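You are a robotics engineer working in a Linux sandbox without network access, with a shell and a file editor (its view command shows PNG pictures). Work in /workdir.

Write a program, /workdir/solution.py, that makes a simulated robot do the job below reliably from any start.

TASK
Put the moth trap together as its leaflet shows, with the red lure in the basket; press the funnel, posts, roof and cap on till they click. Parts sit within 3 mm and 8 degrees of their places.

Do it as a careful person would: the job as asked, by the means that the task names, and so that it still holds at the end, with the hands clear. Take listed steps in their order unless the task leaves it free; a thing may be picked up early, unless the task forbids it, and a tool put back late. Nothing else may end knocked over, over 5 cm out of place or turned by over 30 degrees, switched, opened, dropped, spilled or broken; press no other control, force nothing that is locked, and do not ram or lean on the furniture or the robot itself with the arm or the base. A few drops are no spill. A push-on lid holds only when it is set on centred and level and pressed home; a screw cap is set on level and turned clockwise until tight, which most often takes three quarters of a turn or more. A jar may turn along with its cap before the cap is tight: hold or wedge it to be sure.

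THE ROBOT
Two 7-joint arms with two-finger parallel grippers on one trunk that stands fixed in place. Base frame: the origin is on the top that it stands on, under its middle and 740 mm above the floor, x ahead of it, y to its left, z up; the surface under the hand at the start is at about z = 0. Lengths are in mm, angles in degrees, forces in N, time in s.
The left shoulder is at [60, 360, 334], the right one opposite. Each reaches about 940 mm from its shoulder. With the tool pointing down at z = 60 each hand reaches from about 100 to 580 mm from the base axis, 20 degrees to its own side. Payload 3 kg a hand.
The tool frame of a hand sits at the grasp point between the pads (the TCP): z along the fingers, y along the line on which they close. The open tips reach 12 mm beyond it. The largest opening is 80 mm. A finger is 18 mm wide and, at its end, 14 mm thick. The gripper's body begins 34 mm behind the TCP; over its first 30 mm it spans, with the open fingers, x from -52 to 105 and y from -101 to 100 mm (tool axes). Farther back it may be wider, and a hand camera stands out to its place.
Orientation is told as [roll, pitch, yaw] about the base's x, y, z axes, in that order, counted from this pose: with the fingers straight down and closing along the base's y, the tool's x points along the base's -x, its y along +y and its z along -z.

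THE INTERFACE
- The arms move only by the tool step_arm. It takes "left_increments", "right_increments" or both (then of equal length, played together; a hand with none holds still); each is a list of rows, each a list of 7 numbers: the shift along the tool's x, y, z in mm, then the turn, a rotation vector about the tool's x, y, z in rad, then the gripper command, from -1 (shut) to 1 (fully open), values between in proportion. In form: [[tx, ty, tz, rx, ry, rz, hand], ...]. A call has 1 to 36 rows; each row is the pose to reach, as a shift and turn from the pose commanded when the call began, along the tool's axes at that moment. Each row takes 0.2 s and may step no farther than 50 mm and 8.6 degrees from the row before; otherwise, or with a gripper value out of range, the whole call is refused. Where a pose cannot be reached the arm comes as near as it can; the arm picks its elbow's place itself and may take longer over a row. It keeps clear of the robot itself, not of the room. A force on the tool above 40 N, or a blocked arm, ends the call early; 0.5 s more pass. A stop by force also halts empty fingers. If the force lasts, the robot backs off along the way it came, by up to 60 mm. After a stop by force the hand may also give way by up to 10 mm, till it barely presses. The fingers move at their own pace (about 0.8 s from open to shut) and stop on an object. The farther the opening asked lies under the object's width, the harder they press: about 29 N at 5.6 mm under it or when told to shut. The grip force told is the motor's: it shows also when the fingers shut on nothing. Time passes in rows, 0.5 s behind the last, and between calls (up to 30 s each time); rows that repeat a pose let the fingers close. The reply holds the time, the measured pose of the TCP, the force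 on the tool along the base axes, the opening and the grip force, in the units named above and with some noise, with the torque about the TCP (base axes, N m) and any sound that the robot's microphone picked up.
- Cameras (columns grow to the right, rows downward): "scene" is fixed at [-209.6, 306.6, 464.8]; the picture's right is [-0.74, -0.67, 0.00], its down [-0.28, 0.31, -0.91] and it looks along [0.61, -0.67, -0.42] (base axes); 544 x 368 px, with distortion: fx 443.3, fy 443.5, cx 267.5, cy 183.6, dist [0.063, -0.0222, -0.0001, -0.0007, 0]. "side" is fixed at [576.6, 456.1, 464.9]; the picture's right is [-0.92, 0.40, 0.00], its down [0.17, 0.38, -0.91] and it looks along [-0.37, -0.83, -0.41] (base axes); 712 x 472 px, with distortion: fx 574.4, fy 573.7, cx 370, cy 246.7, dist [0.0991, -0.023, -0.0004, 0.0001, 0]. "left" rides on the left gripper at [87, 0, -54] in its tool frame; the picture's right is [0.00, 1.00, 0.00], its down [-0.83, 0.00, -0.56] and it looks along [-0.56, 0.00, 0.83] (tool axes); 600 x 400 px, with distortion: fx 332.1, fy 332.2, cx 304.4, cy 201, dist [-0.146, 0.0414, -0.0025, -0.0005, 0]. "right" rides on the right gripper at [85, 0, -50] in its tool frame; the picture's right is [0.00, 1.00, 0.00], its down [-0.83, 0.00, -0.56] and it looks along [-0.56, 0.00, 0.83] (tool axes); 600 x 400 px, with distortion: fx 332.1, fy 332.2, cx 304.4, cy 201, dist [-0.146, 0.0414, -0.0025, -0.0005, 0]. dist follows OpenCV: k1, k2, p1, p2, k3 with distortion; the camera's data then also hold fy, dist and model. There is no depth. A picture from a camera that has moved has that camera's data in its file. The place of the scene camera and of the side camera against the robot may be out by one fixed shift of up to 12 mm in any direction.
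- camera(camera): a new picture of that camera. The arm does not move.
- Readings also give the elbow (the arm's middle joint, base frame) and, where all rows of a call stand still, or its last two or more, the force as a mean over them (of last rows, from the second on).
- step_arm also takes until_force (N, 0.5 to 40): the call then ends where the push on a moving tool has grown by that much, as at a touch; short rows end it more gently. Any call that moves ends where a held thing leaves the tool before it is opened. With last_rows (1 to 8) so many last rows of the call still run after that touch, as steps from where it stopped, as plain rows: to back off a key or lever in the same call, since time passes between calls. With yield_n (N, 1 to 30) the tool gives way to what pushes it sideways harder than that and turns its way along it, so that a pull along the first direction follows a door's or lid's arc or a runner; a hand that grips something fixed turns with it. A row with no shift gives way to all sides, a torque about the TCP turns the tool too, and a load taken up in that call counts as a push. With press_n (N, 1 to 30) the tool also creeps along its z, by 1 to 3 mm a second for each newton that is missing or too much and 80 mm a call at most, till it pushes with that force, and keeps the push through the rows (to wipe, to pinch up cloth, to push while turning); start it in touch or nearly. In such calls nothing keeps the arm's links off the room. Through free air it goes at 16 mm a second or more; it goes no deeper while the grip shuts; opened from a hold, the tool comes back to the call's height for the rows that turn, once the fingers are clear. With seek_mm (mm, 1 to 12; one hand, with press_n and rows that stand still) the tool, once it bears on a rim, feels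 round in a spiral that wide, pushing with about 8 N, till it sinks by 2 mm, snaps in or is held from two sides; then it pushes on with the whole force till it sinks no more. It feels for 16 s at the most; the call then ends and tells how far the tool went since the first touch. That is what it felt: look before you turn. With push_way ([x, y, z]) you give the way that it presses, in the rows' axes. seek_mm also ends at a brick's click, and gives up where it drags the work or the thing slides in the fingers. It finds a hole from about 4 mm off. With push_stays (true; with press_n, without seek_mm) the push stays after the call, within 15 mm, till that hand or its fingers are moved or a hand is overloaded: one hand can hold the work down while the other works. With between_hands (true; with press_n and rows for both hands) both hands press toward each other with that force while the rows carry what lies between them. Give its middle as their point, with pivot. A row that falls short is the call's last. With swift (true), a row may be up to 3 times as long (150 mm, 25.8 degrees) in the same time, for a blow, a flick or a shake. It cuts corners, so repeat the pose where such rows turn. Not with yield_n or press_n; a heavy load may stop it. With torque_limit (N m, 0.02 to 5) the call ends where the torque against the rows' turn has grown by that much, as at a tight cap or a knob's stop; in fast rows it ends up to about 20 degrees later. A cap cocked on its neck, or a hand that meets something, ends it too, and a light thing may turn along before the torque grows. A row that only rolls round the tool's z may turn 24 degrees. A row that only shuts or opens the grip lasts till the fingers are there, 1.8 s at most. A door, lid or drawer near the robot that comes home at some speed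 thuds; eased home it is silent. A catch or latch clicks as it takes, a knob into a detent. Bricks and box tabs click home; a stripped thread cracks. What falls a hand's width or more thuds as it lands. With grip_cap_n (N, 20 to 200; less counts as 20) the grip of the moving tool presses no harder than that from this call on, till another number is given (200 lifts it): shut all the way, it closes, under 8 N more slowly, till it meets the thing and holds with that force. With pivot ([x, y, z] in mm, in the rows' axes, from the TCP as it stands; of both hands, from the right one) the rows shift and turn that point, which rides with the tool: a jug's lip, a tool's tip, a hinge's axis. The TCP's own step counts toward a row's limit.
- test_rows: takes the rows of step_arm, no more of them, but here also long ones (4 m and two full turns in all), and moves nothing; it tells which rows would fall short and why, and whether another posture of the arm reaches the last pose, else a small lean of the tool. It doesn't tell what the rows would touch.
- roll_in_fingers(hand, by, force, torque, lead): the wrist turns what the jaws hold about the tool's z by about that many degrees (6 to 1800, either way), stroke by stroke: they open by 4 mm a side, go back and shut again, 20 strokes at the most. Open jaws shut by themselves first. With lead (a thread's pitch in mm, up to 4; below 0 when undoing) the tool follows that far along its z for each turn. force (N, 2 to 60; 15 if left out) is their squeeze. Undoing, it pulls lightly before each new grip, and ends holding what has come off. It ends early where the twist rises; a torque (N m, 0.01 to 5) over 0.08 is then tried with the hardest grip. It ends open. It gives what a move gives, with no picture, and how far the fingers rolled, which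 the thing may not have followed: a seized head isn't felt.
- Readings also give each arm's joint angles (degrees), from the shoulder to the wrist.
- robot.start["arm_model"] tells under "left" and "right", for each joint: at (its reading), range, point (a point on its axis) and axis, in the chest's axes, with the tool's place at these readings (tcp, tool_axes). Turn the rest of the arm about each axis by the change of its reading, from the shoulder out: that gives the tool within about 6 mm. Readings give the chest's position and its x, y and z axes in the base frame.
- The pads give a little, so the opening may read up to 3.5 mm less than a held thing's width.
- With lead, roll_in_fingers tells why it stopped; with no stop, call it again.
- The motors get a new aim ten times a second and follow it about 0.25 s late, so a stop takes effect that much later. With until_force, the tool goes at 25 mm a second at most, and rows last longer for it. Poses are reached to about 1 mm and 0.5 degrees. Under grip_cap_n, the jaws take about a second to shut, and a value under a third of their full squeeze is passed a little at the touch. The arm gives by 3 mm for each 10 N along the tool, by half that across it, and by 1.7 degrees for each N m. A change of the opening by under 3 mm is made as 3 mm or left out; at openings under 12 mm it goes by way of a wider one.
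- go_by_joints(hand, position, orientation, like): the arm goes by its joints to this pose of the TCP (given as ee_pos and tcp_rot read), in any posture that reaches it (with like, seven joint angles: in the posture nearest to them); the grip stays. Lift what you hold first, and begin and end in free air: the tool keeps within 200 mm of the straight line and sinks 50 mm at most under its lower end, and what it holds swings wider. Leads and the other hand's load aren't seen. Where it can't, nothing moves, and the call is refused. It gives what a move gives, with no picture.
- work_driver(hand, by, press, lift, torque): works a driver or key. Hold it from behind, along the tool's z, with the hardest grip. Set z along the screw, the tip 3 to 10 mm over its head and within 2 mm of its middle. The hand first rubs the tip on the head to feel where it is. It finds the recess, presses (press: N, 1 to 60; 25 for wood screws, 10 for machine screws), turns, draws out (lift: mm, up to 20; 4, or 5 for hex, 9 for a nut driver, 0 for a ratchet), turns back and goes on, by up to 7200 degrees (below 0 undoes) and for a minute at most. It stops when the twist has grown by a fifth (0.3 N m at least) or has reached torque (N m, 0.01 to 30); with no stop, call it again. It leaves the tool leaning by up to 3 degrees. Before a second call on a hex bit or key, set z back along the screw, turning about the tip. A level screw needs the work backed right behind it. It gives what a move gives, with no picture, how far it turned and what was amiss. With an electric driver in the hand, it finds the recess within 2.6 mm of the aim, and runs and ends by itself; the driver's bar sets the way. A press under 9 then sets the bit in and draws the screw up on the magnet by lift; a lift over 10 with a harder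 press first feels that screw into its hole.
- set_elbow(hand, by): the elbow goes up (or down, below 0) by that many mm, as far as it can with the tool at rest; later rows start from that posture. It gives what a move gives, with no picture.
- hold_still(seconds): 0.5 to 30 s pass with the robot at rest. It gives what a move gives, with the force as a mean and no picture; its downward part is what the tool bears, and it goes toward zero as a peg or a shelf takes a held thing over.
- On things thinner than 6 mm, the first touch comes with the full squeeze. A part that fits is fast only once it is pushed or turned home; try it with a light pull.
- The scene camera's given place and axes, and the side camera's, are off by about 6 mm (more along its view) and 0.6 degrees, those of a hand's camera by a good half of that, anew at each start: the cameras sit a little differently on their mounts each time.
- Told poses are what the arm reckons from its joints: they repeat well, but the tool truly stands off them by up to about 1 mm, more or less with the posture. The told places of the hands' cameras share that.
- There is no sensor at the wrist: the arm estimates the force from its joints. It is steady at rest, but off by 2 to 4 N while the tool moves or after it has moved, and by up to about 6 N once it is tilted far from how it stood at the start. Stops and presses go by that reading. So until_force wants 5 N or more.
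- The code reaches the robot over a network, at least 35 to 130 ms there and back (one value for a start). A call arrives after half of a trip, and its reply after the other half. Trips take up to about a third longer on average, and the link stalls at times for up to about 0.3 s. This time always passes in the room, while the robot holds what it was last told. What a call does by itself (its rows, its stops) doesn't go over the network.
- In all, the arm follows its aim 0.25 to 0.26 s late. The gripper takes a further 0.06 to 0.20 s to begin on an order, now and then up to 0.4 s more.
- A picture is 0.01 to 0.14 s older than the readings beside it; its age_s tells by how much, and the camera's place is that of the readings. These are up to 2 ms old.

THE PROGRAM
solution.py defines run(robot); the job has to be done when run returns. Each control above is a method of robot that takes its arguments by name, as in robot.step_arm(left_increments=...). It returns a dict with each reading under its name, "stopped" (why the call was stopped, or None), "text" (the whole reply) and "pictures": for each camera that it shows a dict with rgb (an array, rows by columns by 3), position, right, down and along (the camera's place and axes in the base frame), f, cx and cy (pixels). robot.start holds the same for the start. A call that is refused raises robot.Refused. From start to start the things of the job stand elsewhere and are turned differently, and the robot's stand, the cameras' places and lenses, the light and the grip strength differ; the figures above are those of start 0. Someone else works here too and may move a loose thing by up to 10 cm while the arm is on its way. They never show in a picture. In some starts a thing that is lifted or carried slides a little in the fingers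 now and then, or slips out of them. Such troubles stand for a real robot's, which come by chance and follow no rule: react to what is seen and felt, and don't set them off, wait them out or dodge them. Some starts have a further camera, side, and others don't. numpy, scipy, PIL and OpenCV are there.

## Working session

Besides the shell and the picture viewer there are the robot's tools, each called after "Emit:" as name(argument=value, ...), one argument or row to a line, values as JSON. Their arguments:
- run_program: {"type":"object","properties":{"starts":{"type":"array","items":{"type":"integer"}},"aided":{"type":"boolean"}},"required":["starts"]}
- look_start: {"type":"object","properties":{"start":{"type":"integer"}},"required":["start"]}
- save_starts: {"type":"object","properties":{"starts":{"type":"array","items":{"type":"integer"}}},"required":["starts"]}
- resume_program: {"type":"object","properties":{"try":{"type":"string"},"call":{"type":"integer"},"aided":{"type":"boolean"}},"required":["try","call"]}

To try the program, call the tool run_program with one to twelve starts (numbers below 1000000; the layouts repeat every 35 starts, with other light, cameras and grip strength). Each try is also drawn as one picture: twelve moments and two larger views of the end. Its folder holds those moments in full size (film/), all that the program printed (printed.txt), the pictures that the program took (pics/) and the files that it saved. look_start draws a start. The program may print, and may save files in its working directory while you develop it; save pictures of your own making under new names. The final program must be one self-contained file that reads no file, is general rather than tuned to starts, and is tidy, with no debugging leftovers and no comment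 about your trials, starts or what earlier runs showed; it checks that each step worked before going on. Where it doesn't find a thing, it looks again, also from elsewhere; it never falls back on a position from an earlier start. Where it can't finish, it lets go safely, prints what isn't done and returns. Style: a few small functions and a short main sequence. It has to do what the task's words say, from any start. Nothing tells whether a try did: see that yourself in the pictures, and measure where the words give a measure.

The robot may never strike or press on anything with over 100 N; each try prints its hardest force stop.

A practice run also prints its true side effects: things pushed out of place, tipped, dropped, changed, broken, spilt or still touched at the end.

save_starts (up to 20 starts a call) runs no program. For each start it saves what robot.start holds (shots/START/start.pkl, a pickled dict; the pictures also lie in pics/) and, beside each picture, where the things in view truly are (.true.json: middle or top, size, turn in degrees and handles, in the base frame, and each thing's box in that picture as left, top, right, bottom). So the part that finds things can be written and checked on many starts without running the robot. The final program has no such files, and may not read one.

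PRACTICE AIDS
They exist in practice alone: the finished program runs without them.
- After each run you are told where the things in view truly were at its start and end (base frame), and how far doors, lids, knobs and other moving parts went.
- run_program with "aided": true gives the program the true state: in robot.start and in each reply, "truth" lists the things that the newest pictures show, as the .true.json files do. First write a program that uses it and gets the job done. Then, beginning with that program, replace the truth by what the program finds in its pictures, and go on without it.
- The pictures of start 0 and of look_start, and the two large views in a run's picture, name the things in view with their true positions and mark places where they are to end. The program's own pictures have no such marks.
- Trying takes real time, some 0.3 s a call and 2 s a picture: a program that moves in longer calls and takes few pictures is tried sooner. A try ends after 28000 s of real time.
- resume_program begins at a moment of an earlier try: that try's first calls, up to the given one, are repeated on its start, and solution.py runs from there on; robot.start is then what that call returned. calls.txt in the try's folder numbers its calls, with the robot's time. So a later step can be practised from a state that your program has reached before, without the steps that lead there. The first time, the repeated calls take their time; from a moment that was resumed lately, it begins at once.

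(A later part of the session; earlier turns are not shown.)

```bash
cd /workdir && sed -n 1,345p dev/p5.py
```

```text
# ---------------------------------------------------------------- the job

ALL_ROUND = range(0, 360, 15)
# Places of the tool (x, y, z), yaw and pitch from which the hand camera sees the table.
OUTLOOKS = [((400, -400, 380), 0, 40), ((330, -300, 340), 0, 50), ((430, -220, 380), 0, 25),
            ((340, -100, 380), 20, 42), ((420, 0, 380), 20, 28), ((260, 80, 380), 55, 40)]
HOVER, PAD_MIDDLE, HOLDER_HEIGHT = 50, 3, 20
SURE = 0.27


def fingertip(tool):
    """The height of the lowest corner of the fingers at a tool pose."""
    return tool[2, 3] - np.abs(tool[2, :3]) @ (9, 0, 12)


def level_jaws(tool):
    return abs(tool[2, 1]) < 0.15


class Part:
    """A part of the trap: how it looks, where it is gripped, where it belongs, and where it is now.

    The fingers close on a width, at a distance off the part's axis, with their tips at a height over its foot.
    The foot of the part meets the trap at the height rim, slides in freely down to tight, and ends at its seat.
    After a fall it may rest at one of the tilts.
    """

    def __init__(self, name, shape, colour, width, off, tips, seat, rim, tight, clicks, tilts):
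        self.name, self.shape, self.colour, self.clicks, self.tilts = name, shape, colour, clicks, tilts
        self.width, self.off, self.tips, self.opening = width, off, tips, min(width + 22, 80)
        self.seat, self.rim, self.tight = frame(seat), rim, tight
        self.pose, self.placed, self.fallen, self.was_at, self.not_at = None, False, False, [], []
        self.sure = 0.19 if colour == "green" else SURE

    def rest(self, tilt=0):
        """Its pose, with its middle over the origin, when it rests on the table at this tilt."""
        turned = frame(turn=spin(1, tilt))
        return frame(-self.middle(turned) * (1, 1, 0) - (0, 0, self.bottom(turned))) @ turned

    def bottom(self, pose):
        return min(pose[2, 3] + z * pose[2, 2] - r * np.hypot(*pose[2, :2]) for r, z in self.shape.outlines[0][1])

    def middle(self, pose):
        return carry(pose, (0, 0, self.shape.height / 2))

    def grips(self, pose):
        """The tool poses, in the part's frame, by which it can be taken from this pose, each with a cost."""
        if self.shape is BUCKET:
            turns = [(around, yaw, 0) for around in ALL_ROUND for yaw in (90, 270)]
        elif self.shape is FUNNEL:
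            turns = [(around, yaw + skew, abs(skew) / 4) for around in (0, 180) for yaw in (90, 270) for skew in range(-60, 61, 20)]
        elif self.shape is ROOF:
            turns = [(0, yaw + skew, 0) for yaw in (0, 180) for skew in range(-45, 46, 15)]
        else:
            turns = [(0, yaw, 0) for yaw in ALL_ROUND]
        grips = []
        for (around, yaw, cost), pitch in product(turns, range(-180, 180, 12)):
            height = self.tips + 9 * spin(1, abs(pitch))[0].sum() if abs(pitch) < 100 else 6
            tool = pose @ frame(turn=spin(2, around)) @ tool_pose((self.off, 0, height), yaw, pitch) @ frame((0, 0, -PAD_MIDDLE))
            if tool[2, 2] < -0.47 and (level_jaws(tool) or tilt_of(pose) < 45):
                lift = max(0, self.bottom(pose) + 1.5 - fingertip(tool))
                grips.append((frame((0, 0, -0.7 * lift)) @ np.linalg.inv(pose) @ raised(tool, lift), cost + 0.35 * min(abs(pitch), 100)))
        return grips

    def low(self, hold):
        """How low its foot gets on the trap while it is so held: the fingers cannot follow the lure into the basket."""
        return self.rim + 5 - fingertip(np.linalg.inv(hold)) if self.shape is LURE else self.seat[2, 3]

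    def over_seat(self, trap, foot):
        """Its pose over its place on the trap, with its foot at this height."""
        return trap @ frame((*self.seat[:2, 3], foot))

    def forget(self):
        """Notes that it is not where it was thought to be."""
        self.was_at.append(self.middle(self.pose)[:2])
        self.pose = None

    def doubt(self, place):
        """How much it speaks against a place that it is far from where the part was, or has been tried."""
        trail = np.linspace(self.was_at[:1], self.was_at[-1:], 10) if self.was_at else place[:2]
        away = np.linalg.norm(trail - place[:2], axis=-1).min()
        return max(0, away - 110) / 2000 + 0.06 * sum(np.linalg.norm(place - tried) < 20 for tried in self.not_at)

    def body(self):
        return self.shape, self.pose

    def cylinders(self):
        """Upright cylinders (x, y, radius, top) that cover the part."""
        radius, height = self.shape.radius, self.shape.height
        if tilt_of(self.pose) > 10:
            return [(x, y, r, z + r) for x, y, z, r in self.balls(self.pose)]
        steps = {ROOF: [(0, radius, 4), (0, 20, height), (SOCKETS_AT, 9, 12), (-SOCKETS_AT, 9, 12)]}.get(self.shape, [(0, radius, height)])
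        return [(*carry(self.pose, (x, 0, 0))[:2], r, self.pose[2, 3] + top) for x, r, top in steps]

    def balls(self, pose):
        """Balls (x, y, z, radius) that cover the part at a pose."""
        radius = min(self.shape.radius, 16)
        ring = spin(2, np.arange(0, 360, 30 if radius < self.shape.radius else 360)) @ (self.shape.radius - radius, 0, 0)
        return [(*carry(pose, spot + (0, 0, z)), radius) for spot in ring for z in np.arange(min(radius, 8), self.shape.height, 1.6 * radius)]


def trap_parts():
    """The parts in the order of the leaflet."""
    return [Part("bucket", BUCKET, "white", 6, 49.3, 64, (0, 0, 0), 0, 0, False, (0, 82)),
            Part("funnel", FUNNEL, "yellow", 18, SOCKETS_AT, 31.3, (0, 0, 58.6), 84.3, 60, True, (0,)),
            Part("first post", POST, "green", 14, 0, 38, (SOCKETS_AT, 0, 88.7), 100.6, 90.5, True, (90,)),
            Part("second post", POST, "green", 14, 0, 38, (-SOCKETS_AT, 0, 88.7), 100.6, 90.5, True, (90,)),
            Part("roof", ROOF, "green", 39.5, 0, 5.3, (0, 0, 146), 158.7, 147.5, True, (0,)),
            Part("basket", BASKET, "white", 22, 0, 35.7, (0, 0, 132.7), 161.7, 161, False, (0, 82, 180)),
            Part("red lure", LURE, "red", 11, 0, 17, (0, 0, 137), 175.3, 137, False, (0, 90)),
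            Part("cap", CAP, "yellow", 30, 0, 2.5, (0, 0, 167.3), 175.3, 169, True, (0, 90, 122, 180))]


class Bench:
    """The work place: the arm, its camera, the parts, and the trap that grows out of them."""

    def __init__(self, robot):
        self.robot, self.parts = robot, trap_parts()
        self.held = self.hold = self.trap = self.grey = None
        self.arm = Arm(robot, self.obstacles)
        self.mount = self.told_mount = np.linalg.inv(self.arm.pose) @ camera_pose(robot.start["pictures"]["right"])

    def others(self, *but):
        return [part for part in self.parts if part.pose is not None and part is not self.held and part not in but]

    def obstacles(self, *but):
        return [cylinder for part in self.others(*but) for cylinder in part.cylinders()]

    def built(self):
        return [part for part in self.parts if part.placed]

    def hiding(self, view, *but):
        """The bodies, other than these parts and what is fast to them, that may hide something in this view."""
        but = [*but, *(self.built() if any(part.placed for part in but) else [])]
        return [part.body() for part in self.others(*but)] + ([(self.held.shape, view.tool @ self.hold)] if self.held else [])

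    def deck(self):
        """The height and the radius of the flat top of the trap, as far as it is built."""
        shapes = [part.shape for part in self.built()]
        return (149.8, ROOF.radius) if ROOF in shapes else (88.5, FUNNEL.radius) if FUNNEL in shapes else (3.5, 40)

    # ------------------------------------------------------------ looking

    def look(self):
        picture = self.robot.camera(camera="right")["pictures"]["right"]
        self.arm.pose = camera_pose(picture) @ np.linalg.inv(self.told_mount)
        return View(picture, self.arm.pose @ self.mount, self.arm.pose, self.arm.opening)

    def look_from(self, choices):
        """A view from the best in each list of tool poses, as far as the arm can get there."""
        views = []
        for poses in choices:
            cost, _, q = self.arm.cheapest([(pose, 20 * (1 + pose[2, 2])) for pose in poses])
            if cost < 60 and self.arm.travel(q):
                views.append(self.look())
        return views

    def look_round(self):
        """Views of the whole table."""
        return self.look_from([[tool_pose(*outlook)] for outlook in OUTLOOKS[::-1 if self.arm.pose[1, 3] > -150 else 1]])

    def look_about(self, place):
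        """Slanting views of a place on the table from all its sides."""
        back = np.linalg.inv(self.mount @ frame((0, 0, 330)))
        return self.look_from([[frame((*place, 0), spin(2, side) @ spin(1, 148) @ spin(2, roll)) @ back for roll in range(0, 360, 30)]
                               for side in range(0, 360, 60)])

    def calibrate(self, views):
        """Finds how the camera sits on the hand from where it sees the finger pads."""
        fits = [fit(view, [(Fingers(view.opening), np.eye(4))], view.tool, (4, 4, 4, 0.15, 0.15, 0.15), None) for view in views]
        errors = np.array([np.linalg.inv(pose) @ view.tool for view, (pose, quality) in zip(views, fits) if quality > 0.55])
        if not len(errors):
            raise Trouble("the camera does not see the fingers")
        self.mount = frame(np.median(errors[:, :3, 3], 0), Rotation.from_matrix(errors[:, :3, :3]).mean().as_matrix()) @ self.told_mount
        LOG("calibration", six(self.mount @ np.linalg.inv(self.told_mount)), [round(float(q), 2) for _, q in fits])  #dev
        for view in views:
            view.eye = view.tool @ self.mount

    def survey(self):
        """Looks over the table for the parts and for what stands about."""
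        self.arm.open_to(80)
        views = self.look_round()
        self.calibrate(views)
        self.grey = table_colour(views)
        wall, leaflet = survey_room(views, self.grey)
        self.arm.room.wall, self.arm.room.leaflet = wall, leaflet
        for part in sorted(self.parts, key=lambda part: -part.shape.radius):
            part.pose = self.spot(part, views, part.sure)
        heights = clutter_heights(views, self.grey, [part.body() for part in self.others()])
        x, y, _ = np.moveaxis(COARSE, 2, 0)
        to_holder = np.min([np.hypot(x - part.pose[0, 3], y - part.pose[1, 3]) for part in self.others() if part.shape is POST] or np.inf, 0)
        heights = np.where(to_holder < 70, HOLDER_HEIGHT * (to_holder < 18), heights)
        self.arm.room = Room(wall, leaflet, heights * (x > 170) * (x < leaflet - 15) * (y > wall + 15))
        LOG("room", wall, leaflet)  #dev

    def match(self, view, part, pose, spread, turn=3, tilt=0.3):
        """The pose of a part in a view, close to the given one, and how sure that is."""
        hiding, middle = self.hiding(view, part), frame(part.middle(pose))
        body = np.linalg.inv(middle) @ pose
        found, quality = fit(view, [(part.shape, body)], middle, (spread, spread, 0.6 + tilt / 3, tilt, tilt, turn), hiding)
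        return found @ body, quality * colour_share(view, self.grey, part.shape, part.colour, found @ body, hiding)

    def match_turned(self, view, part, pose, spread):
        """Like match, for a part that may be turned any way about the upright."""
        if lying(pose):
            turns = range(0, 360, 20)
        elif part.shape in (FUNNEL, ROOF):
            turns, pose, spread = range(0, 180, 12), self.match(view, part, pose, spread)[0], 0.3
        else:
            turns = [0]
        middle = frame(part.middle(pose))
        poses = [middle @ frame(turn=spin(2, turn)) @ np.linalg.inv(middle) @ pose for turn in turns]
        return max((self.match(view, part, turned, spread, 6 if len(turns) > 1 else 0.1) for turned in poses), key=lambda result: result[1])

    def rests(self, part):
        """The poses, over the origin, in which a part may be found, each with the cells of the table where it may."""
        room, (x, y, _) = self.arm.room, np.moveaxis(TABLE, 2, 0)
        table = (x < room.leaflet - 10) & (y > room.wall + 5) & (y < 220)
        for cx, cy, radius, _ in STAND:
            table &= np.hypot(x - cx, y - cy) > radius + 20
        standing = part.seat if part.placed else frame((0, 0, 4 if part.shape is POST else 0))
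        rests = [(standing, table)]
        if part.fallen and not part.placed:
            rests += [(part.rest(tilt), table) for tilt in part.tilts if tilt]
            if self.trap is not None and part.shape.radius < 50:
                height, radius = self.deck()
                rests += [(raised(part.rest(tilt), height), np.hypot(x - self.trap[0, 3], y - self.trap[1, 3]) < radius) for tilt in part.tilts]
        return rests

    def spot(self, part, views, sure):
        """Where these views show a part at least so surely, or None."""
        known, found = self.hiding(views[-1], part), []
        for rest, cells in self.rests(part):
            level = [body for body in known if body[1][2, 3] + body[0].height > part.bottom(rest) + 30 or part.bottom(rest) < 50]
            for guess in likely_places(views, self.grey, part.shape, part.colour, rest, level, cells):
                middle = part.middle(guess)
                near = sorted((view for view in views if view.shows(middle[None], [(Fingers(view.opening), view.tool)] + known)[0]),
                              key=lambda view: np.linalg.norm(view.project(middle) - (300, 170)))[:3]
                results = sorted(((*self.match(view, part, guess, 4, 10), view) for view in near), key=lambda result: -result[1])[:2]
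                if results:
                    quality = np.mean([result[1] for result in results]) - part.doubt(middle) - 0.04 * (len(results) < 2)
                    found.append((quality, slid(guess, results[0][0]), results[0][2]))
        quality, pose, view = max(found, key=lambda result: result[0], default=(0, None, None))
        LOG("   spot", part.name, len(views), [(round(float(f[0]), 2), *part.middle(f[1]).round().astype(int).tolist(), round(tilt_of(f[1]))) for f in sorted(found, key=lambda f: -f[0])[:5]])  #dev
        return slid(pose, self.match_turned(view, part, pose, 1)[0]) if quality > sure else None

    def search(self, part):
        """Looks for a part from where the hand is, and then from more and more other places."""
        views = [self.look()]
        pose = self.spot(part, views, part.sure + 0.12)
        for place in [None, *part.was_at[:1], *part.was_at[1:][-1:], (330, -180) if self.trap is None else self.trap[:2, 3]]:
            if pose is None:
                views += self.look_round() if place is None else self.look_about(place)
                pose = self.spot(part, views, part.sure)
        if pose is None:
            raise Trouble("the %s is nowhere to be seen" % part.name)
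        return pose

    def examine(self, view, part):
        """How a fallen part lies in a close view, and how sure that is. It may lean on something."""
        place = frame(part.middle(part.pose) * (1, 1, 0))
        cell = tuple(np.int32((place[:2, 3] - TABLE[0, 0, :2]) / CELL + 0.5).clip(0, np.array(TABLE.shape[:2]) - 1))
        guesses = [place @ rest for rest, cells in self.rests(part) if cells[cell] and abs(part.bottom(rest) - part.bottom(part.pose)) < 20]
        results = [(part.pose, *self.match(view, part, part.pose, 4, 6), 0.02)]
        results += [(guess, *self.match_turned(view, part, guess, 4), 0) for guess in guesses]
        guess, pose, quality, _ = max(results, key=lambda result: result[2] + result[3])
        leaning, better = self.match(view, part, pose, 3, 5, tilt=7)
        LOG("   examine", [(round(tilt_of(r[1])), round(float(r[2]), 2)) for r in results], "lean", round(tilt_of(leaning)), round(float(better), 2))  #dev
        return (leaning, better) if better > quality + 0.1 else (slid(guess, pose), quality)

    def set_trap(self, pose):
        self.trap = slid(np.eye(4), pose)
        for part in self.built():
            part.pose = self.trap @ part.seat

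    def see_trap(self, view, spread=4, turn=4):
        """Measures the trap in a view: its pose there, or None if it is not where it was."""
        built = self.built()
        pose, quality = fit(view, [(part.shape, part.seat) for part in built], self.trap,
                            (spread, spread, 0.7, 0.3, 0.3, turn if built[1:] else 0.001), self.hiding(view, *built))
        LOG("   trap", round(float(quality), 2), six(np.linalg.inv(self.trap) @ pose))  #dev
        if quality < SURE:
            return None
        self.set_trap(pose @ raised(np.eye(4), built[-1].seat[2, 3]))
        return pose

    def see_held(self, view):
        """Measures how the part sits in the fingers. It may have slid, turned, or both; too little of the lure shows for a turn."""
        pivot = frame(view.tool[:3, 3], spin(2, yaw_of(view.tool @ frame(turn=spin(2, 90)))))
        body, hiding = np.linalg.inv(pivot) @ view.tool @ self.hold, [part.body() for part in self.others()]
        mishaps = [((0.3, 0.3, 0.3, 0.2, 0.2, 0.3), 0), ((0.4, 0.4, 6, 0.4, 2, 0.6), 0.06),
                   ((0.4, 0.6, 0.6, 5, 2, 1), 0.06), ((0.6, 5, 6, 8, 2, 3), 0.2)][:2 if self.held.shape is LURE else 4]
        results = [(*fit(view, [(self.held.shape, body)], pivot, spread, hiding), doubt) for spread, doubt in mishaps]
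        pose, _, _ = max(results, key=lambda result: result[1] - result[2])
        LOG("   held", *[x for r in results for x in (round(float(r[1]), 2), six(np.linalg.inv(pivot) @ r[0]))])  #dev
        self.carry(np.linalg.inv(view.tool) @ pose @ body)

    def carry(self, hold):
        self.hold, self.arm.load, self.arm.held_width = hold, self.held.balls(hold), self.held.width

    def height_over_seat(self, part):
        """How far over its seat a picture shows a part that was let go over it; None if it is not there."""
        view, part.placed = self.look(), False
        trap = slid(self.trap, frame(self.trap[:3, 3], part.pose[:3, :3])) if part.shape is FUNNEL else self.see_trap(view, 3)
        trap, hiding = self.trap if trap is None else trap, self.hiding(view, part)
        if part.shape is LURE:
            pose, quality = trap @ part.seat, 1
        else:
            spread = (1.5, 1.5, 1.5, 1.5, 1.5, 3) if part.shape is FUNNEL else (0.5, 0.5, 2.5, 1.5, 1.5, 0.5)
            pose, quality = max((fit(view, [(part.shape, np.eye(4))], part.over_seat(trap, foot), spread, hiding)
                                 for foot in np.arange(part.seat[2, 3], part.rim, 7)), key=lambda result: result[1])
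        quality *= colour_share(view, self.grey, part.shape, part.colour, pose, hiding)
        LOG("   seated", round(float(quality), 2), six(np.linalg.inv(trap @ part.seat) @ pose))  #dev
        if quality < part.sure:
            return None
        part.placed = True
        self.set_trap(pose if part.shape is FUNNEL else self.trap)
        if part.shape is POST:
            self.see_trap(view, 1.5, 2)
        return (np.linalg.inv(trap @ part.seat) @ pose)[2, 3]

    # ------------------------------------------------------------ planning

    def site(self, part):
        """The place near a part that is in easy reach and leaves the hand room at the other parts."""
        room = self.arm.room
        places = np.r_[part.middle(part.pose)[None, :2], COARSE[..., :2].reshape(-1, 2)]
        (x, y), reach = places.T, np.linalg.norm(places - SHOULDER[:2], axis=1)
        spare = [reach - 310, 600 - reach, room.leaflet - 85 - x, y - room.wall - 140, x - 190, 90 - y]
        for other in self.others(part):
            outward = other.pose[:2, 3] - SHOULDER[:2]
            leaning = max(0, 320 / np.linalg.norm(outward) - 1) * (other.shape.radius < 50)
            hand = np.linspace(0, 0.7 * leaning * outward, 8) + other.pose[:2, 3]
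            need = max(100 if other.shape is POST else 125, other.shape.radius + 68)
            spare.append(np.linalg.norm(places[:, None] - hand, axis=2).min(1) - need)
        for lowest, need in ((0, 65), (70, 120)):
            clutter = np.r_[COARSE[room.heights > lowest], [(0, 1e4, 0)]]
            spare.append(np.linalg.norm(places[:, None] - clutter[:, :2], axis=2).min(1) - need)
        way = np.linalg.norm(places - places[0], axis=1)
        self.spare = np.min(spare, 0)  #dev
        return frame((*places[np.argmax(np.min(spare, 0).clip(None, 20) - 0.03 * way - 15 * (way > 0))], 0))

    def stopovers(self, part):
```

```bash
cd /workdir && sed -n 346,680p dev/p5.py
```

```text
        """Poses, each with a cost, in which a part that cannot go straight on the trap may be put down."""
        if part.shape is BUCKET:
            return [(self.site(part), 0)]
        if tilt_of(part.pose) < 45:
            return []
        site, (height, _) = self.site(part), self.deck()
        stops = [] if part.shape is POST else [(site, 50)] + [(self.trap @ frame((0, y, height)), 50) for y in (-46, 46)]
        for turn in range(0, 360, 45):
            pose = site @ frame(turn=spin(2, turn)) @ part.rest(max(tilt for tilt in part.tilts if tilt < 160))
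            grips = [(pose @ grip, cost + 100 * (grip[2, 2] > -0.47)) for grip, cost in part.grips(pose) if grip[2, 2] < -0.1]
            onward = self.arm.cheapest(grips, HOVER, (part.opening, self.obstacles(part)))[0]
            stops += [(raised(pose, drop), 40 + onward + drop) for drop in (0, 25)]
        return stops

    def plan_stop(self, part, hold, stops):
        """What it costs to put a part so held down at the best of these stopovers, and its pose there."""
        poses = [(stop @ frame(turn=spin(2, turn)), cost) for stop, cost in stops for turn in ALL_ROUND]
        poses = [(pose, cost) for pose, cost in poses if level_jaws(pose @ np.linalg.inv(hold)) and (pose @ np.linalg.inv(hold))[2, 2] < 0.15]
        cost, index, _ = self.arm.cheapest([(pose @ np.linalg.inv(hold), cost) for pose, cost in poses], HOVER, (part.opening, self.obstacles(part)))
        return cost, None if index is None else poses[index][0]

    def plan_turn(self, part, hold):
        """What it costs to put a part so held on the trap, and the turn against the trap that is best for it."""
        if self.trap is None or hold[2, 2] > -0.3:
            return np.inf, None
        turns, low = [frame(turn=spin(2, turn)) for turn in ((0, 180) if part.shape is ROOF else ALL_ROUND)], part.low(hold)
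        goals = [(part.over_seat(self.trap, low) @ turn @ np.linalg.inv(hold), 0) for turn in turns]
        cost, index, _ = self.arm.cheapest(goals, part.rim - low + 40)
        return cost, None if index is None else turns[index]

    def plan_grip(self, part, pose, stops):
        """The best way to take a part from a pose: its cost, the grip, the joint angles over it, and the stopover if any."""
        fingers = (part.opening, self.obstacles(part))
        picks = [(*self.arm.rate(pose @ grip, HOVER, fingers), grip, extra) for grip, extra in part.grips(pose)]
        best, onward = (np.inf, None, None, None), {}
        for cost, q, grip, extra in sorted(picks, key=lambda pick: pick[0] + pick[3]):
            if cost + extra + 3 >= best[0]:
                break
            kind, hold = tuple(grip[:3, :3].round(2).flat if part.shape in (ROOF, FUNNEL) else grip[2].round(2)), np.linalg.inv(grip)
            if kind not in onward:
                direct = self.plan_turn(part, hold)[0] if hold[2, 2] < -0.47 else np.inf
                onward[kind] = min((direct, None), self.plan_stop(part, hold, [stop for stop in stops if stop[1] < direct]), key=lambda way: way[0])
            if cost + extra + onward[kind][0] < best[0]:
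                best = (cost + extra + onward[kind][0], grip, q, onward[kind][1])
        LOG("   plan", np.round(best[0]), *([] if best[1] is None else (six(best[1] @ frame(turn=DOWN)), best[2].round(), best[3] is not None and ("stop", best[3][:3, 3], round(tilt_of(best[3]))))))  #dev
        return best

    # ------------------------------------------------------------ handling

    def reach_round(self, part):
        """Brings the open fingers round a part; gives the pose in which it is to be put down on the way, if any."""
        self.arm.open_to(part.opening)
        for _ in range(8):
            if part.pose is None:
                part.pose = self.search(part)
            poses, stops = [part.pose], self.stopovers(part)
            if lying(part.pose) and part.shape in (POST, LURE):
                poses.append(part.pose @ frame((0, 0, part.shape.height), spin(1, 180)))
            _, grip, q, stop, part.pose = min(((*self.plan_grip(part, pose, stops), pose) for pose in poses), key=lambda plan: plan[0])
            if grip is None:
                part.not_at.append(part.middle(part.pose))
                part.forget()
            elif self.arm.travel(q) and self.close_in(part, grip):
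                return stop
            else:
                self.arm.shunned.append(q)
        raise Trouble("the fingers do not get round the " + part.name)

    def close_in(self, part, grip):
        """Lowers the open fingers round a part, looking on the way; False if it is not where it was thought to be."""
        arm = self.arm
        for height, leeway in ((18, 15), (0, 3)):
            planned, view = part.pose @ grip, self.look()
            if height and part.fallen:
                pose, quality = self.examine(view, part)
            else:
                results = [self.match(view, part, part.pose, 1.2, 1)] + ([self.match_turned(view, part, part.pose, 4)] if height else [])
                pose, quality = max(results, key=lambda result: result[1])
                pose = slid(part.pose, pose)
            LOG("   close", part.name, round(float(quality), 2), six(np.linalg.inv(part.pose) @ pose))  #dev
            goal = raised(pose @ grip, height)
            if quality < part.sure:
                part.not_at.append(part.middle(part.pose))
                part.forget()
            else:
                part.pose = pose
                if np.linalg.norm((pose @ grip - planned)[:3, 3]) < leeway and (goal[:3, :3] * planned[:3, :3]).sum() > 2.9:
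                    arm.step(goal, pace=5 if height else 3, until_force=10)
            if part.pose is None or arm.miss(goal) > 2.5:
                self.rise(planned)
                return False
        return True

    def take(self, part):
        """Grips a part and lifts it; gives the pose in which it is to be put down on the way, if any."""
        arm, stop = self.arm, self.reach_round(part)
        arm.open_to(0)
        view = self.look()
        results = [self.match(view, part, part.pose, spread, 2, tilt=2 if part.fallen else 0.3) for spread in (1, 4)]
        pose = results[int(results[1][1] > 1.2 * results[0][1])][0]
        LOG("   gripped", *[x for r in results for x in (round(float(r[1]), 2), six(np.linalg.inv(part.pose) @ r[0]))])  #dev
        if abs(arm.opening - part.width) > 3.5 or arm.miss(pose @ np.linalg.inv(part.pose) @ arm.pose) > 4.5:
            arm.shunned.append(arm.q)
            raise Lost("the fingers did not close well on the " + part.name)
        arm.heard, arm.shunned, part.was_at, part.not_at, self.held = "", [], [part.middle(pose)[:2]], [], part
        self.carry(np.linalg.inv(view.tool) @ pose)
        arm.step(raised(arm.pose, HOVER), pace=8, wait=1)
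        return stop

    def rise(self, over):
        """Takes the hand straight up until it hovers over a pose."""
        height = over[2, 3] + HOVER - self.arm.pose[2, 3]
        if height > 3:
            self.arm.step(raised(self.arm.pose, height), pace=10)

    def let_go(self, part):
        """Opens the fingers and takes them up off a part."""
        if self.held:
            part.pose = self.arm.pose @ self.hold
        self.held, self.arm.load = None, []
        self.arm.open_to(part.opening)
        self.rise(self.arm.pose)

    def set_down(self, part, pose):
        """Puts the held part down at a pose, turned about its own axis as suits the arm, and sees how it stands."""
        arm, (_, pose) = self.arm, self.plan_stop(part, self.hold, [(pose, 0)])
        if pose is None:
            raise Trouble("there is no room to put the %s down" % part.name)
        arm.approach([(pose @ np.linalg.inv(self.hold), 0)], HOVER, (part.opening, self.obstacles()))
        self.see_held(self.look())
        arm.step(raised(pose @ np.linalg.inv(self.hold), 12), pace=8, until_force=10)
        arm.step(raised(pose @ np.linalg.inv(self.hold), -2), pace=2, until_force=5)
        self.let_go(part)
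        seen, quality = self.match(self.look(), part, pose, 4)
        LOG("   set down", round(float(quality), 2), six(np.linalg.inv(pose) @ seen))  #dev
        part.pose, part.was_at = slid(pose, seen), []
        if quality < part.sure:
            part.fallen = True
            part.forget()

    def stand_bucket(self, bucket):
        """Moves the bucket if there is no room to build where it is; tells whether it stands well."""
        if bucket.pose is None:
            bucket.pose = self.search(bucket)
        site = self.site(bucket)
        LOG("site", site[:2, 3], "spare here", round(self.spare[0]), "best", round(self.spare.max()))  #dev
        if lying(bucket.pose) or np.linalg.norm((site - bucket.pose)[:2, 3]) > 12:
            self.set_down(bucket, self.take(bucket))
            return False
        bucket.placed = True
        self.set_trap(bucket.pose)
        return True

    def find_trap(self):
        """Looks for the trap after it has been moved."""
        top = [part for part in self.built() if part.shape.radius > 50][-1]
        pose = self.search(top)
        self.set_trap(pose if pose[:2, 0] @ self.trap[:2, 0] > 0 else pose @ frame(turn=spin(2, 180)))

    def bring(self, part):
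        """Carries the held part over the trap, where it lets the trap be seen; gives its turn against the trap."""
        for _ in range(4):
            _, turn = self.plan_turn(part, self.hold)
            if turn is None:
                raise Trouble("the arm does not reach the trap with the " + part.name)
            goal = part.over_seat(self.trap, part.rim + 40) @ turn @ np.linalg.inv(self.hold)
            aside = goal @ frame(({FUNNEL: -38, ROOF: -24}.get(part.shape, 0), 0, 0))
            self.arm.approach([(aside, 0), (goal, 40)])
            view = self.look()
            self.see_held(view)
            if self.see_trap(view) is not None:
                return turn
            self.find_trap()
        raise Trouble("the trap is not to be made out")

    def line_up(self, part, turn):
        """Lowers the held part to just over the rim, looking on the way; gives the tool's pose at the rim."""
        def goal():
            place = frame(part.over_seat(seen, part.rim)[:3, 3], (self.trap @ turn)[:3, :3])
            return place @ np.linalg.inv(self.hold)

        seen = self.trap
        self.arm.step(raised(goal(), 22))
        for gap, spread in ((12, 2), (5, 1)):
            self.arm.step(raised(goal(), gap), pace=6)
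            view = self.look()
            self.see_held(view)
            fresh = self.see_trap(view, spread, 0.2 if part.shape is ROOF else spread)
            seen = seen if fresh is None else fresh
        return goal()

    def insert(self, part):
        """Lowers the held part onto its place, feels for the hole if it meets the rim, and pushes it in."""
        arm = self.arm
        for _ in range(4):
            goal = self.line_up(part, self.bring(part))
            LOG("   off", six(np.linalg.inv(raised(goal, 5)) @ arm.pose))  #dev
            low = part.low(self.hold)
            arm.step(raised(goal, low - 3 - part.rim), pace=2, until_force=6)
            LOG("   foot", self.foot(), "tight", part.tight)  #dev
            if self.foot() > max(part.tight, low) + 3:
                arm.press(9, seek_mm=3)
                LOG("   sought", self.foot())  #dev
            if self.foot() < max(part.tight, low) + 3 and self.push_in(part):
                return
            arm.step(raised(arm.pose, part.rim + 40 - self.foot()), pace=6)
        raise Trouble("the %s does not go in" % part.name)

    def foot(self):
        return (self.arm.pose @ self.hold)[2, 3]

    def push_in(self, part):
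        """Presses the held part down; tells whether it has gone in."""
        for force in () if part.shape in (FUNNEL, LURE) else (15, 22, 30, 30, 30):
            before = self.foot()
            if self.arm.clicked():
                break
            self.arm.press(force)
            LOG("   pressed", force, self.foot(), "seat", part.seat[2, 3])  #dev
            if before - self.foot() < 0.5 and force == 30 or not part.clicks and self.foot() < part.seat[2, 3] + 2:
                break
        return self.foot() < part.rim - 3

    def hover(self, part):
        """Holds the fingers over a part's place on the trap; gives the tool's pose, in the part's frame, for pressing on it."""
        wide = part.shape is FUNNEL
        self.arm.open_to(80 if wide else 8 if part.shape is ROOF else 0)
        yaws = [yaw + skew for yaw in (0, 180) for skew in (-30, 0, 30)] if wide else ALL_ROUND
        goals = [tool_pose((0, 0, (29.9 if wide else part.shape.height) + 12), yaw) for yaw in yaws]
        for _ in range(3):
            index = self.arm.approach([(self.trap @ part.seat @ goal, 0) for goal in goals], HOVER)
            if wide or self.see_trap(self.look()) is not None:
                return goals[index]
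            self.find_trap()
        raise Trouble("the trap is not to be made out")

    def press_on_top(self, goal, height):
        """Presses a part down with the fingertips, from a height over the tool pose at which it is home."""
        arm = self.arm
        arm.step(raised(goal, max(height, 0) + 8), pace=6, until_force=8)
        arm.step(raised(goal, -3), pace=2, until_force=6)
        for force in (12, 20, 27, 32, 32):
            if not arm.clicked():
                arm.press(force)
        self.rise(arm.pose)

    def at_seat(self, part):
        return part.pose is not None and self.trap is not None and np.linalg.norm((part.pose - self.trap @ part.seat)[:2, 3]) < 10

    def mount_part(self, part):
        """Takes a part a step nearer to its seat: fetches it and puts it on, or presses it. Tells whether it is home."""
        def home(height):
            return height is not None and height < 2.5 and (self.arm.clicked() or not part.clicks)

        if not self.at_seat(part):
            stop = self.take(part)
            if stop is not None:
                self.set_down(part, stop)
                return False
            self.insert(part)
            self.let_go(part)
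        if home(self.height_over_seat(part)):
            return True
        touch, height = self.hover(part), self.height_over_seat(part)
        if height is None:
            part.fallen = True
            part.forget()
        elif not home(height):
            self.press_on_top(part.pose @ touch, height)
        return home(height)

    def persist(self, step, part):
        """Repeats a step until it tells that it has worked, and starts it afresh after a slip or a setback."""
        setbacks = 0
        for _ in range(10):
            try:
                if step(part):
                    return
            except Trouble as why:
                setbacks += not isinstance(why, Lost)
                if setbacks > 2:
                    raise
                print("Again, as", why)
                if isinstance(why, Lost):
                    self.let_go(part)
                else:
                    self.stand_back()
                part.fallen = True
                if part.pose is not None and not self.at_seat(part):
                    part.forget()
        raise Trouble("the %s does not get home" % part.name)

    def stand_back(self):
        """Puts down what is still held and takes the hand away."""
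        try:
            if self.held:
                self.set_down(self.held, self.held.pose)
        except Lost:
            self.let_go(self.held)
        self.arm.approach([(tool_pose(*outlook), 0) for outlook in OUTLOOKS])


def colour_share(view, grey, shape, colour, pose, hiding):
    """How much of a body at this pose has its colour in the view, where seven tenths count as all."""
    if colour == "white":
        colour = "pale"
    points = np.random.default_rng(0).uniform((-1, -1, 0), 1, (3000, 3)) * (shape.radius, shape.radius, shape.height)
    points = carry(pose, points[shape.holds(points)][:150])
    pixels = np.int32(view.project(points[view.shows(points, [(Fingers(view.opening), view.tool), *hiding])]))
    return min(1, likeness(view, grey, colour)[pixels[:, 1], pixels[:, 0]].sum() / (0.7 * len(pixels) + 1))


def run(robot):
    bench = Bench(robot)
    WATCH(bench)  #dev
    left = list(bench.parts)
    try:
        park_left_arm(robot)
        bench.survey()
        while left:
            LOG("=====", left[0].name)  #dev
            bench.persist(bench.mount_part if bench.built() else bench.stand_bucket, left[0])
            left.pop(0)
        print("The trap is together.")
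    except Trouble as why:
        print("Not done, as %s. Still to go on: %s." % (why, ", ".join(part.name for part in left)))
    try:
        bench.stand_back()
    except Trouble as why:
        print("Not clear of the work:", why)
```

```bash
cd /workdir && cat dev/p3.py dev/p4.py dev/devhooks.py
```

```text
# ---------------------------------------------------------------- the parts

class Shape:
    """A body made of outlines of (radius, height), each turned about an upright axis at an offset along x."""

    def __init__(self, outline, socket=()):
        self.outlines = [(0, outline)] + [(side * SOCKETS_AT, socket) for side in (-1, 1) if socket]
        self.radius, self.height = np.max(outline + list(socket), 0)
        self.sections = []
        for offset, corners in self.outlines:
            section = np.zeros((900, 900), np.uint8)
            cv2.fillPoly(section, [np.int32([(10 * r if r else -9, 10 * z + 10) for r, z in corners])], 1)
            self.sections.append((offset, cv2.erode(section, np.ones((3, 3))) > 0))

    def holds(self, points):
        x, y, z = np.moveaxis(points, -1, 0)
        return np.any([section[np.int32(10 * z + 10.5).clip(0, 899), np.int32(10 * np.hypot(x - offset, y)).clip(0, 899)]
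                       for offset, section in self.sections], 0)

    def edges(self, eye):
        """Points on the rims and on the contours seen from the eye, and the directions of these lines."""
        points, ways = [], []
        for offset, corners in self.outlines:
            x, y, z = eye - (offset, 0, 0)
            for (r0, z0), (r1, z1) in zip(corners, corners[1:] + corners[:1]):
                if r0:
                    around = spin(2, np.arange(0, 360, 6 if r0 > 25 else 12))
                    points.append(around @ (r0, 0, z0) + (offset, 0, 0))
                    ways.append(around[:, :, 1])
                if r0 and z1 - z0 > 4:
                    half = np.arccos(np.clip((r0 + (r1 - r0) * (z - z0) / (z1 - z0)) / np.hypot(x, y), -1, 1))
                    for side in spin(2, np.degrees(np.arctan2(y, x) + np.array([half, -half]))):
                        line, way = along(side @ (r0, 0, z0), side @ (r1, 0, z1))
                        points.append(line + (offset, 0, 0))
                        ways.append(way)
        return np.concatenate(points), np.concatenate(ways)


def along(start, end, gap=1.5):
    """Points spread along a line, and its direction at each."""
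    length = np.linalg.norm(np.subtract(end, start))
    points = np.linspace(start, end, 3 + min(int(length / gap), 20))[1:-1]
    return points, np.tile(np.subtract(end, start) / length, (len(points), 1))


class Fingers:
    """The two fingers at an opening, in the tool's frame."""

    PAD_EDGES = [((8.9, 9.4, -4.5), (8.9, 9.4, 9)), ((8.9, 14.3, -4.5), (8.9, 14.3, 9)), ((8, 7.9, -5.5), (-7, 7.9, -5.5)),
                 ((8.9, 1.5, 10), (8.9, 9, 10)), ((-7.8, 1.5, -5.5), (-7.8, 7.5, -5.5))]

    def __init__(self, opening):
        self.opening = opening

    def holds(self, points):
        x, y, z = np.moveaxis(points, -1, 0)
        y, flare = np.abs(y) - self.opening / 2, np.maximum(0, -5 - z)
        return (np.abs(x) < 10.5 + 0.15 * flare) & (z < 12) & (y > -1) & (y < 16 + 0.6 * flare)

    def edges(self, eye):
        lines = [along(*(np.add(ends, (0, self.opening / 2, 0)) * (1, side, 1)), gap=0.7)
                 for ends in self.PAD_EDGES for side in (-1, 1)]
        return [np.concatenate(column) for column in zip(*lines)]


SOCKETS_AT = 46
BUCKET = Shape([(0, 0), (42.1, 0), (49.8, 75), (52.4, 75), (52.4, 84.3), (46.7, 84.1), (39.5, 3.5), (0, 3.5)])
FUNNEL = Shape([(18.9, 0), (22, 0), (37, 26), (58, 26), (58, 29.9), (33.8, 29.9)],
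               [(5.1, 29.9), (9.4, 29.9), (9.4, 42), (5.1, 42)])
POST = Shape([(0, 0), (3.9, 0), (4.9, 1.3), (4.9, 12.9), (6.9, 12.9), (6.9, 57), (4.9, 57), (4.9, 68.7), (3.9, 70), (0, 70)])
ROOF = Shape([(12.1, 0), (67.9, 0), (67.9, 3.8), (19.9, 3.8), (19.9, 15.7), (12.1, 15.7)],
             [(5.4, 3.8), (8.9, 3.8), (8.9, 10.5), (5.4, 10.5)])
BASKET = Shape([(0, 0), (10.7, 0), (11.6, 1.2), (11.6, 29.5), (15.9, 29.5), (15.9, 33.5), (11.6, 33.5), (11.6, 41.8),
                (8.8, 42.6), (8.8, 4), (0, 4)])
LURE = Shape([(0, 0), (5.9, 0), (5.9, 30.3), (0, 30.3)])
CAP = Shape([(0, 11), (11.7, 11), (11.7, 0), (15.4, 0), (15.5, 11.9), (7, 13.4), (4.7, 20.8), (8, 20.8), (8, 23.9), (0, 23.9)])


# ---------------------------------------------------------------- seeing

def camera_pose(picture):
    axes = np.transpose([picture["right"], picture["down"], picture["along"]])
    return frame(picture["position"], Rotation.from_matrix(axes).as_matrix())


class View:
    """A picture of the hand camera, with the poses of the camera and the tool."""

    def __init__(self, picture, eye, tool, opening):
        self.picture, self.eye, self.tool, self.opening = picture, eye, tool, opening
        sharp = edge_maps(picture["rgb"])
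        self.edges = [sharp, cv2.GaussianBlur(sharp, (0, 0), 1) * 1.3, cv2.GaussianBlur(sharp, (0, 0), 2) * 2]

    def project(self, points):
        x, y, z = np.moveaxis(carry(np.linalg.inv(self.eye), points), -1, 0)
        x, y = x / np.maximum(z, 1e-3), y / np.maximum(z, 1e-3)
        k1, k2, p1, p2, k3 = self.picture["dist"]
        r = np.minimum(x * x + y * y, 2)
        gain = 1 + r * (k1 + r * (k2 + r * k3)) + 2 * (p1 * y + p2 * x).clip(-0.1, 0.1)
        return np.stack([self.picture["f"] * (x * gain + p2 * r) + self.picture["cx"],
                         self.picture["fy"] * (y * gain + p1 * r) + self.picture["cy"]], -1)

    def shows(self, points, solids=()):
        """Which points lie in the picture and are not hidden by these (shape, pose) pairs."""
        seen = (np.abs(self.project(points) / self.picture["rgb"].shape[1::-1] - 0.5) < 0.49).all(-1)
        rays = self.eye[:3, 3] - points[seen]
        rays = points[seen, None] + (rays / np.linalg.norm(rays, axis=1)[:, None])[:, None] * RAY_STEPS[:, None]
        for shape, pose in solids:
            open_rays = ~shape.holds(carry(np.linalg.inv(pose), rays)).any(1)
            seen[seen], rays = open_rays, rays[open_rays]
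        return seen


def edge_maps(rgb):
    """How sharp an edge lies at each pixel, from 0 to 1, in one picture for each of eight directions."""
    image = cv2.GaussianBlur(np.float32(rgb), (0, 0), 0.8)
    across, down = (cv2.Sobel(image, -1, *order, scale=1 / 8) for order in ((1, 0), (0, 1)))
    grain = 1.5 + 0.025 * cv2.blur(image.mean(2), (9, 9))
    maps = []
    for angle in np.arange(8) * np.pi / 8:
        way = np.array([np.cos(angle), np.sin(angle)])
        offsets = np.stack(np.meshgrid(*[np.arange(-3, 4)] * 2), -1)
        beside, ahead = offsets @ (-way[1], way[0]), offsets @ way
        stroke = np.exp(-(ahead / 2.5) ** 2 - (beside / 0.5) ** 2)
        slope = np.linalg.norm(cv2.filter2D(np.float32(way[0] * down - way[1] * across), -1, stroke / stroke.sum()), axis=2)
        nearby = cv2.dilate(slope, np.ones((7, 7)))
        maps.append(slope ** 2 / (nearby + 1e-6) / (nearby + grain))
    return np.concatenate(maps)


RAY_STEPS = np.r_[np.arange(1, 20, 0.7), np.arange(20, 190, 1.7)]


def fit(view, bodies, pose, spread, hiding=()):
    """Lays (shape, relative pose) bodies onto the picture's edges, from a pose that is known to within spread.

    Gives the pose and how well the edges agree, from 0 to 1. With hiding=None every edge counts as seen.
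    """
    rng, spread = np.random.default_rng(0), np.array(spread, float)
    change, quality = np.zeros(6), 0.0
    for scope, count, blurs in ((1.3, 8000, (2, 1, 1)), (0.25, 800, (1, 1, 0, 0)), (0.08, 400, (0, 0, 0, 0, 0))):
        now = pose @ nudge(change)
        lines = [(shape.edges(carry(np.linalg.inv(now @ place), view.eye[:3, 3])), place) for shape, place in bodies]
        points = np.concatenate([carry(place, line[0]) for line, place in lines])
        ways = np.concatenate([line[1] @ place[:3, :3].T for line, place in lines])
        solids = [] if hiding is None else [(Fingers(view.opening), view.tool), *hiding, *((s, now @ p) for s, p in bodies)]
        seen = np.flatnonzero(view.shows(carry(now, points), solids))
        if len(seen) < 15:
            return pose, 0.0
        seen = rng.permutation(seen)[:200 if scope > 1 else 600]
        points, pixels = points[seen], view.project(carry(now, points[seen]))
        across, down = (view.project(carry(now, points + 0.01 * ways[seen])) - pixels).T
        slopes = np.array([view.project(carry(pose @ nudge(change + 0.01 * unit), points)) - pixels for unit in np.eye(6)]) / 0.01
        pixels[:, 1] += np.round(np.arctan2(down, across) * 8 / np.pi) % 8 * len(view.picture["rgb"])
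        trials = rng.normal(size=(count, 6)) * spread * scope
        for blur in blurs:
            at = np.float32(pixels + np.tensordot(trials, slopes, 1))
            agreement = cv2.remap(view.edges[blur], at, None, cv2.INTER_LINEAR if blur else cv2.INTER_CUBIC).mean(1)
            best = np.argsort((((trials + change) / spread) ** 2).sum(1) - 200 * agreement)[:20]
            step, quality = trials[best[0]], agreement[best[0]]
            scatter = rng.normal(size=(400, 20)) @ (trials[best] - trials[best].mean(0)) / 7
            trials = np.r_[trials[best], np.repeat(trials[best], 20, 0) + scatter]
        change += step
    return pose @ nudge(change), quality


# ---------------------------------------------------------------- finding things on the table

def from_above(view, image, height=0.0, grid=TABLE):
    """An image of the view, redrawn on the table's grid as if it lay at this height."""
    return cv2.remap(np.float32(image), np.float32(view.project(grid + (0, 0, height))), None, cv2.INTER_LINEAR)


def uncovered(view, solids):
    """1 at the pixels that neither the fingers nor these (shape, pose) pairs cover."""
    mask = np.ones(view.picture["rgb"].shape[:2], np.uint8)
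    finger = np.array([(x, view.opening / 2 + y, z) for x in (-11, 12) for y, z in ((-1, 12), (16, 12), (-1, -20), (36, -30))])
    hulls = [carry(view.tool, finger * (1, side, 1)) for side in (-1, 1)]
    hulls += [carry(pose, shape.edges(np.array([1e3, 0, 0]))[0]) for shape, pose in solids]
    for points in hulls:
        if view.shows(points).any():
            cv2.fillConvexPoly(mask, cv2.convexHull(np.int32(view.project(points).clip(-3000, 3000))), 0)
    return cv2.erode(mask, np.ones((7, 7)))


def log_colours(view):
    return np.log(cv2.blur(np.float32(view.picture["rgb"]), (3, 3)) + 4)


def table_colour(views):
    """The usual log colour of the stretch of table ahead of the arm."""
    points = TABLE[(TABLE_X > 200) & (TABLE_X < 440)][::4, (TABLE_Y > -500) & (TABLE_Y < 100)].reshape(-1, 3)
    pixels = [np.int32(view.project(points[view.shows(points)])) for view in views]
    return np.median(np.concatenate([log_colours(view)[at[:, 1], at[:, 0]] for view, at in zip(views, pixels)]), 0)


def likeness(view, grey, colour):
    """How much each pixel looks like a colour, from 0 to 1, where the table has the log colour grey."""
    red, light, blue = np.moveaxis(log_colours(view) - grey, 2, 0)
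    red, blue = red - light, blue - light
    neutral = np.minimum(0.2 - np.abs(red), 0.35 + blue) / 0.1
    return {"yellow": np.minimum(-0.45 - blue, 0.5 - red) / 0.2, "green": (-0.06 - red) / 0.15, "red": (red - 0.45) / 0.25,
            "pale": np.minimum(np.minimum(0.32 - red, 0.2 + red), 0.75 + blue) / 0.1,
            "white": np.minimum(neutral, 0.4 + light / 1.3), "grey": np.minimum(neutral, (0.6 - np.abs(light)) / 0.1)}[colour].clip(0, 1)


def likely_places(views, grey, shape, colour, rest, known, allowed):
    """The poses, best first, at which a body in a rest pose, turned any way, is filled with its colour and ringed by another."""
    rests = [frame(turn=spin(2, turn)) @ rest for turn in range(0, 360, 20 if lying(rest) else 360)]
    masks = [uncovered(view, known) for view in views]
    images = [np.dstack([likeness(view, grey, colour) * mask, mask]) for view, mask in zip(views, masks)]
    low, high = np.percentile(carry(rest, shape.edges(np.array([1e3, 0, 0]))[0])[:, 2], (0, 100))
    heights = high - np.array([2, 0.3 * (high - low), 0.5 * (high - low), 0.8 * (high - low)])
    span = CELL * np.arange(-30, 31)
    scores = np.zeros((len(rests),) + allowed.shape)
    for height in heights:
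        total = sum(from_above(view, image, height) for view, image in zip(views, images))
        plane = np.stack(np.meshgrid(span, span, height, indexing="ij"), -1)[:, :, 0]
        for score, turned in zip(scores, rests):
            inside = shape.holds(carry(np.linalg.inv(turned), plane))
            away = cv2.distanceTransform(np.uint8(~inside), cv2.DIST_L2, 3) * CELL
            fill, ring = (cv2.filter2D(total, -1, kernel / kernel.sum()) for kernel in (inside, (away > 5) & (away < 14)))
            share = [both[..., 0] / (both[..., 1] + 1e-3) for both in (fill, ring)]
            score += (share[0] - share[1]) * np.minimum(fill[..., 1], ring[..., 1]).clip(0, 0.7) / 0.7 / len(heights)
    best = np.float32(scores.max(0) * allowed)
    peaks = np.argwhere((best == cv2.dilate(best, np.ones((7, 7)))) & (best > max(0.03, 0.3 * best.max())))
    peaks = sorted(map(tuple, peaks), key=lambda cell: -best[cell])[:12 if colour == "white" else 4]
    return [frame(TABLE[cell]) @ rests[scores[:, cell[0], cell[1]].argmax()] for cell in peaks]


def survey_room(views, grey):
    """The y of the wall's foot and the x of the leaflet's foot: where the grey of the table ends."""
    masks = [uncovered(view, []) for view in views]
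    total = sum(from_above(view, np.dstack([(log_colours(view) - grey) * mask[..., None], mask])) for view, mask in zip(views, masks))
    red, light, blue = np.moveaxis(total[..., :3] / (total[..., 3:] + 1e-3), 2, 0)
    steps = [np.median((blue - red)[(TABLE_X > 200) & (TABLE_X < 450)], 0), np.median(light[:, (TABLE_Y > -400) & (TABLE_Y < -100)], 1)]
    steps = [np.convolve(profile, [1, 1, 1, 0, -1, -1, -1], "same") for profile in steps]
    return TABLE_Y[np.argmax(steps[0] * (TABLE_Y < -450))], TABLE_X[np.argmax(steps[1] * (TABLE_X > 380) * (TABLE_X < 600))]


def clutter_heights(views, grey, known):
    """On every third cell of the grid, how high something other than the known parts may stand."""
    images = []
    for view in views:
        mask = uncovered(view, known)
        smooth = view.edges[0].reshape(8, *mask.shape).max(0) < 0.45
        calm = cv2.erode(np.uint8(smooth & (likeness(view, grey, "grey") > 0.3)), np.ones((3, 3)))
        _, patches, sizes, _ = cv2.connectedComponentsWithStats(calm, connectivity=4)
        images.append(np.dstack([calm * mask * (sizes[patches, 4] > 3000), mask]))
    standing, heights = True, 0
    for height in range(0, 260, 10):
        bare, seen = np.moveaxis(sum(from_above(view, image, height, COARSE) for view, image in zip(views, images)), 2, 0)
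        standing = standing & (bare < 0.5) & ((seen > 0.5) | (height > 0))
        heights = heights + 10 * standing
    return cv2.morphologyEx(np.float32(heights), cv2.MORPH_OPEN, np.ones((3, 3)))


import pickle, sys, time
np.set_printoptions(suppress=True,precision=1,linewidth=200)
NPIC=[0]; T0=time.time()
def six(T): return np.r_[T[:3,3],np.degrees(Rotation.from_matrix(T[:3,:3]).as_rotvec())]
def callers(n):
    f=sys._getframe(n); names=[]
    while f and len(names)<3 and f.f_code.co_name!='<module>':
        if f.f_code.co_name[0]!='<': names.append(f.f_code.co_name)
        f=f.f_back
    return '<'.join(names)
def TRACE(arm,r):
    ex=[l for l in r['text'].split('\n') if not l.startswith(('clock','left','right_','right joints','chest','truth','head','stops so far'))]
    ex=['TOUCH' if 'changed by as much' in l else l[:150] for l in ex]
    LOG('  %6.1f'%r['clock'],callers(3),arm.pose[:3,3].round(1),np.array(r['right_tcp_rot']).round(1),'F',np.array(r['right_contact_force']),'o',arm.opening,'g',r['right_grip_force'],arm.q.round().astype(int),*ex)
def LOG(*a):
    with open('log.txt','a') as f: print(*a,file=f)
TNAME={'bucket':'trap bucket','funnel':'trap funnel','roof':'trap roof','basket':'lure basket','red lure':'red lure','first post':'roof post','second post':'roof post','cap':'basket cap'}
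def WATCH(bench):
    real=bench.robot
    class Proxy:
        def __getattr__(self,k): return getattr(real,k)
        def camera(self,camera):
            r=real.camera(camera=camera); p=r['pictures'][camera]; arm=bench.arm
            state=[(q.name,q.pose,q.placed,q.seat) for q in bench.parts]
            with open('pics.pkl','ab') as f: pickle.dump(dict(p,tag=callers(3),tool=arm.pose.copy(),truth=r.get('truth'),opening=arm.opening,q=arm.q,mount=bench.mount,told=bench.told_mount,grey=bench.grey,state=state,held=bench.held and bench.held.name,hold=bench.hold,trap=bench.trap,room=(arm.room.wall,arm.room.leaflet)),f)
            note=[]
            for q in bench.parts:
                pose=camera_pose(p)@np.linalg.inv(bench.told_mount)@bench.hold if q is bench.held else q.pose
                ts=[t for t in r.get('truth') or [] if t['name']==TNAME[q.name]]
                if pose is None or not ts: continue
                c=carry(pose,(0,0,q.shape.height/2+.4)); t=min(ts,key=lambda t:np.linalg.norm(c-t['centre'])); d=np.array(t['centre'])-c
                if q is bench.held or (np.linalg.norm(d)>6 or t['tilt']>1) and (len(ts)>1 or q.shape is not POST): note.append('%s%s d=%s tilt %s/%.0f'%('HELD ' if q is bench.held else '',q.name,d@arm.pose[:3,:3] if q is bench.held else d,t['tilt'],tilt_of(pose)))
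            LOG('     pic',NPIC[0],'t%.0f'%(time.time()-T0),*note); NPIC[0]+=1
            return r
    bench.robot=Proxy(); DROPHOOK(bench)
DROP=None
def DROPHOOK(bench):
    if not DROP or not bench.robot.start.get('truth'): return
    import zlib
    rng=np.random.default_rng(zlib.crc32(bench.robot.start['pictures']['right']['rgb'].tobytes()))
    name=DROP[rng.integers(len(DROP))]; done=[]; take=bench.take
    def dropping(part):
        stop=take(part)
        if part.name==name and not done:
            done.append(1); arm=bench.arm
            way=np.r_[(bench.trap if bench.trap is not None else frame((350,-200,0)))[:2,3]-arm.pose[:2,3],0]; way*=rng.uniform(10,45)/np.linalg.norm(way); way[2]=rng.uniform(40,130)
            LOG('DROP',name,way); g=(part.width+14)/40-1; k=rng.integers(2,5)
            rows=[[*(arm.pose[:3,:3].T@way*(i+1)/7),0,0,0,-1 if i<k else min(g,1)] for i in range(7)]
            arm.grip=min(g,1); arm.take(bench.robot.step_arm(right_increments=rows)); arm.step(arm.pose,wait=4)
            raise Lost('dropped for practice')
        return stop
    bench.take=dropping
```

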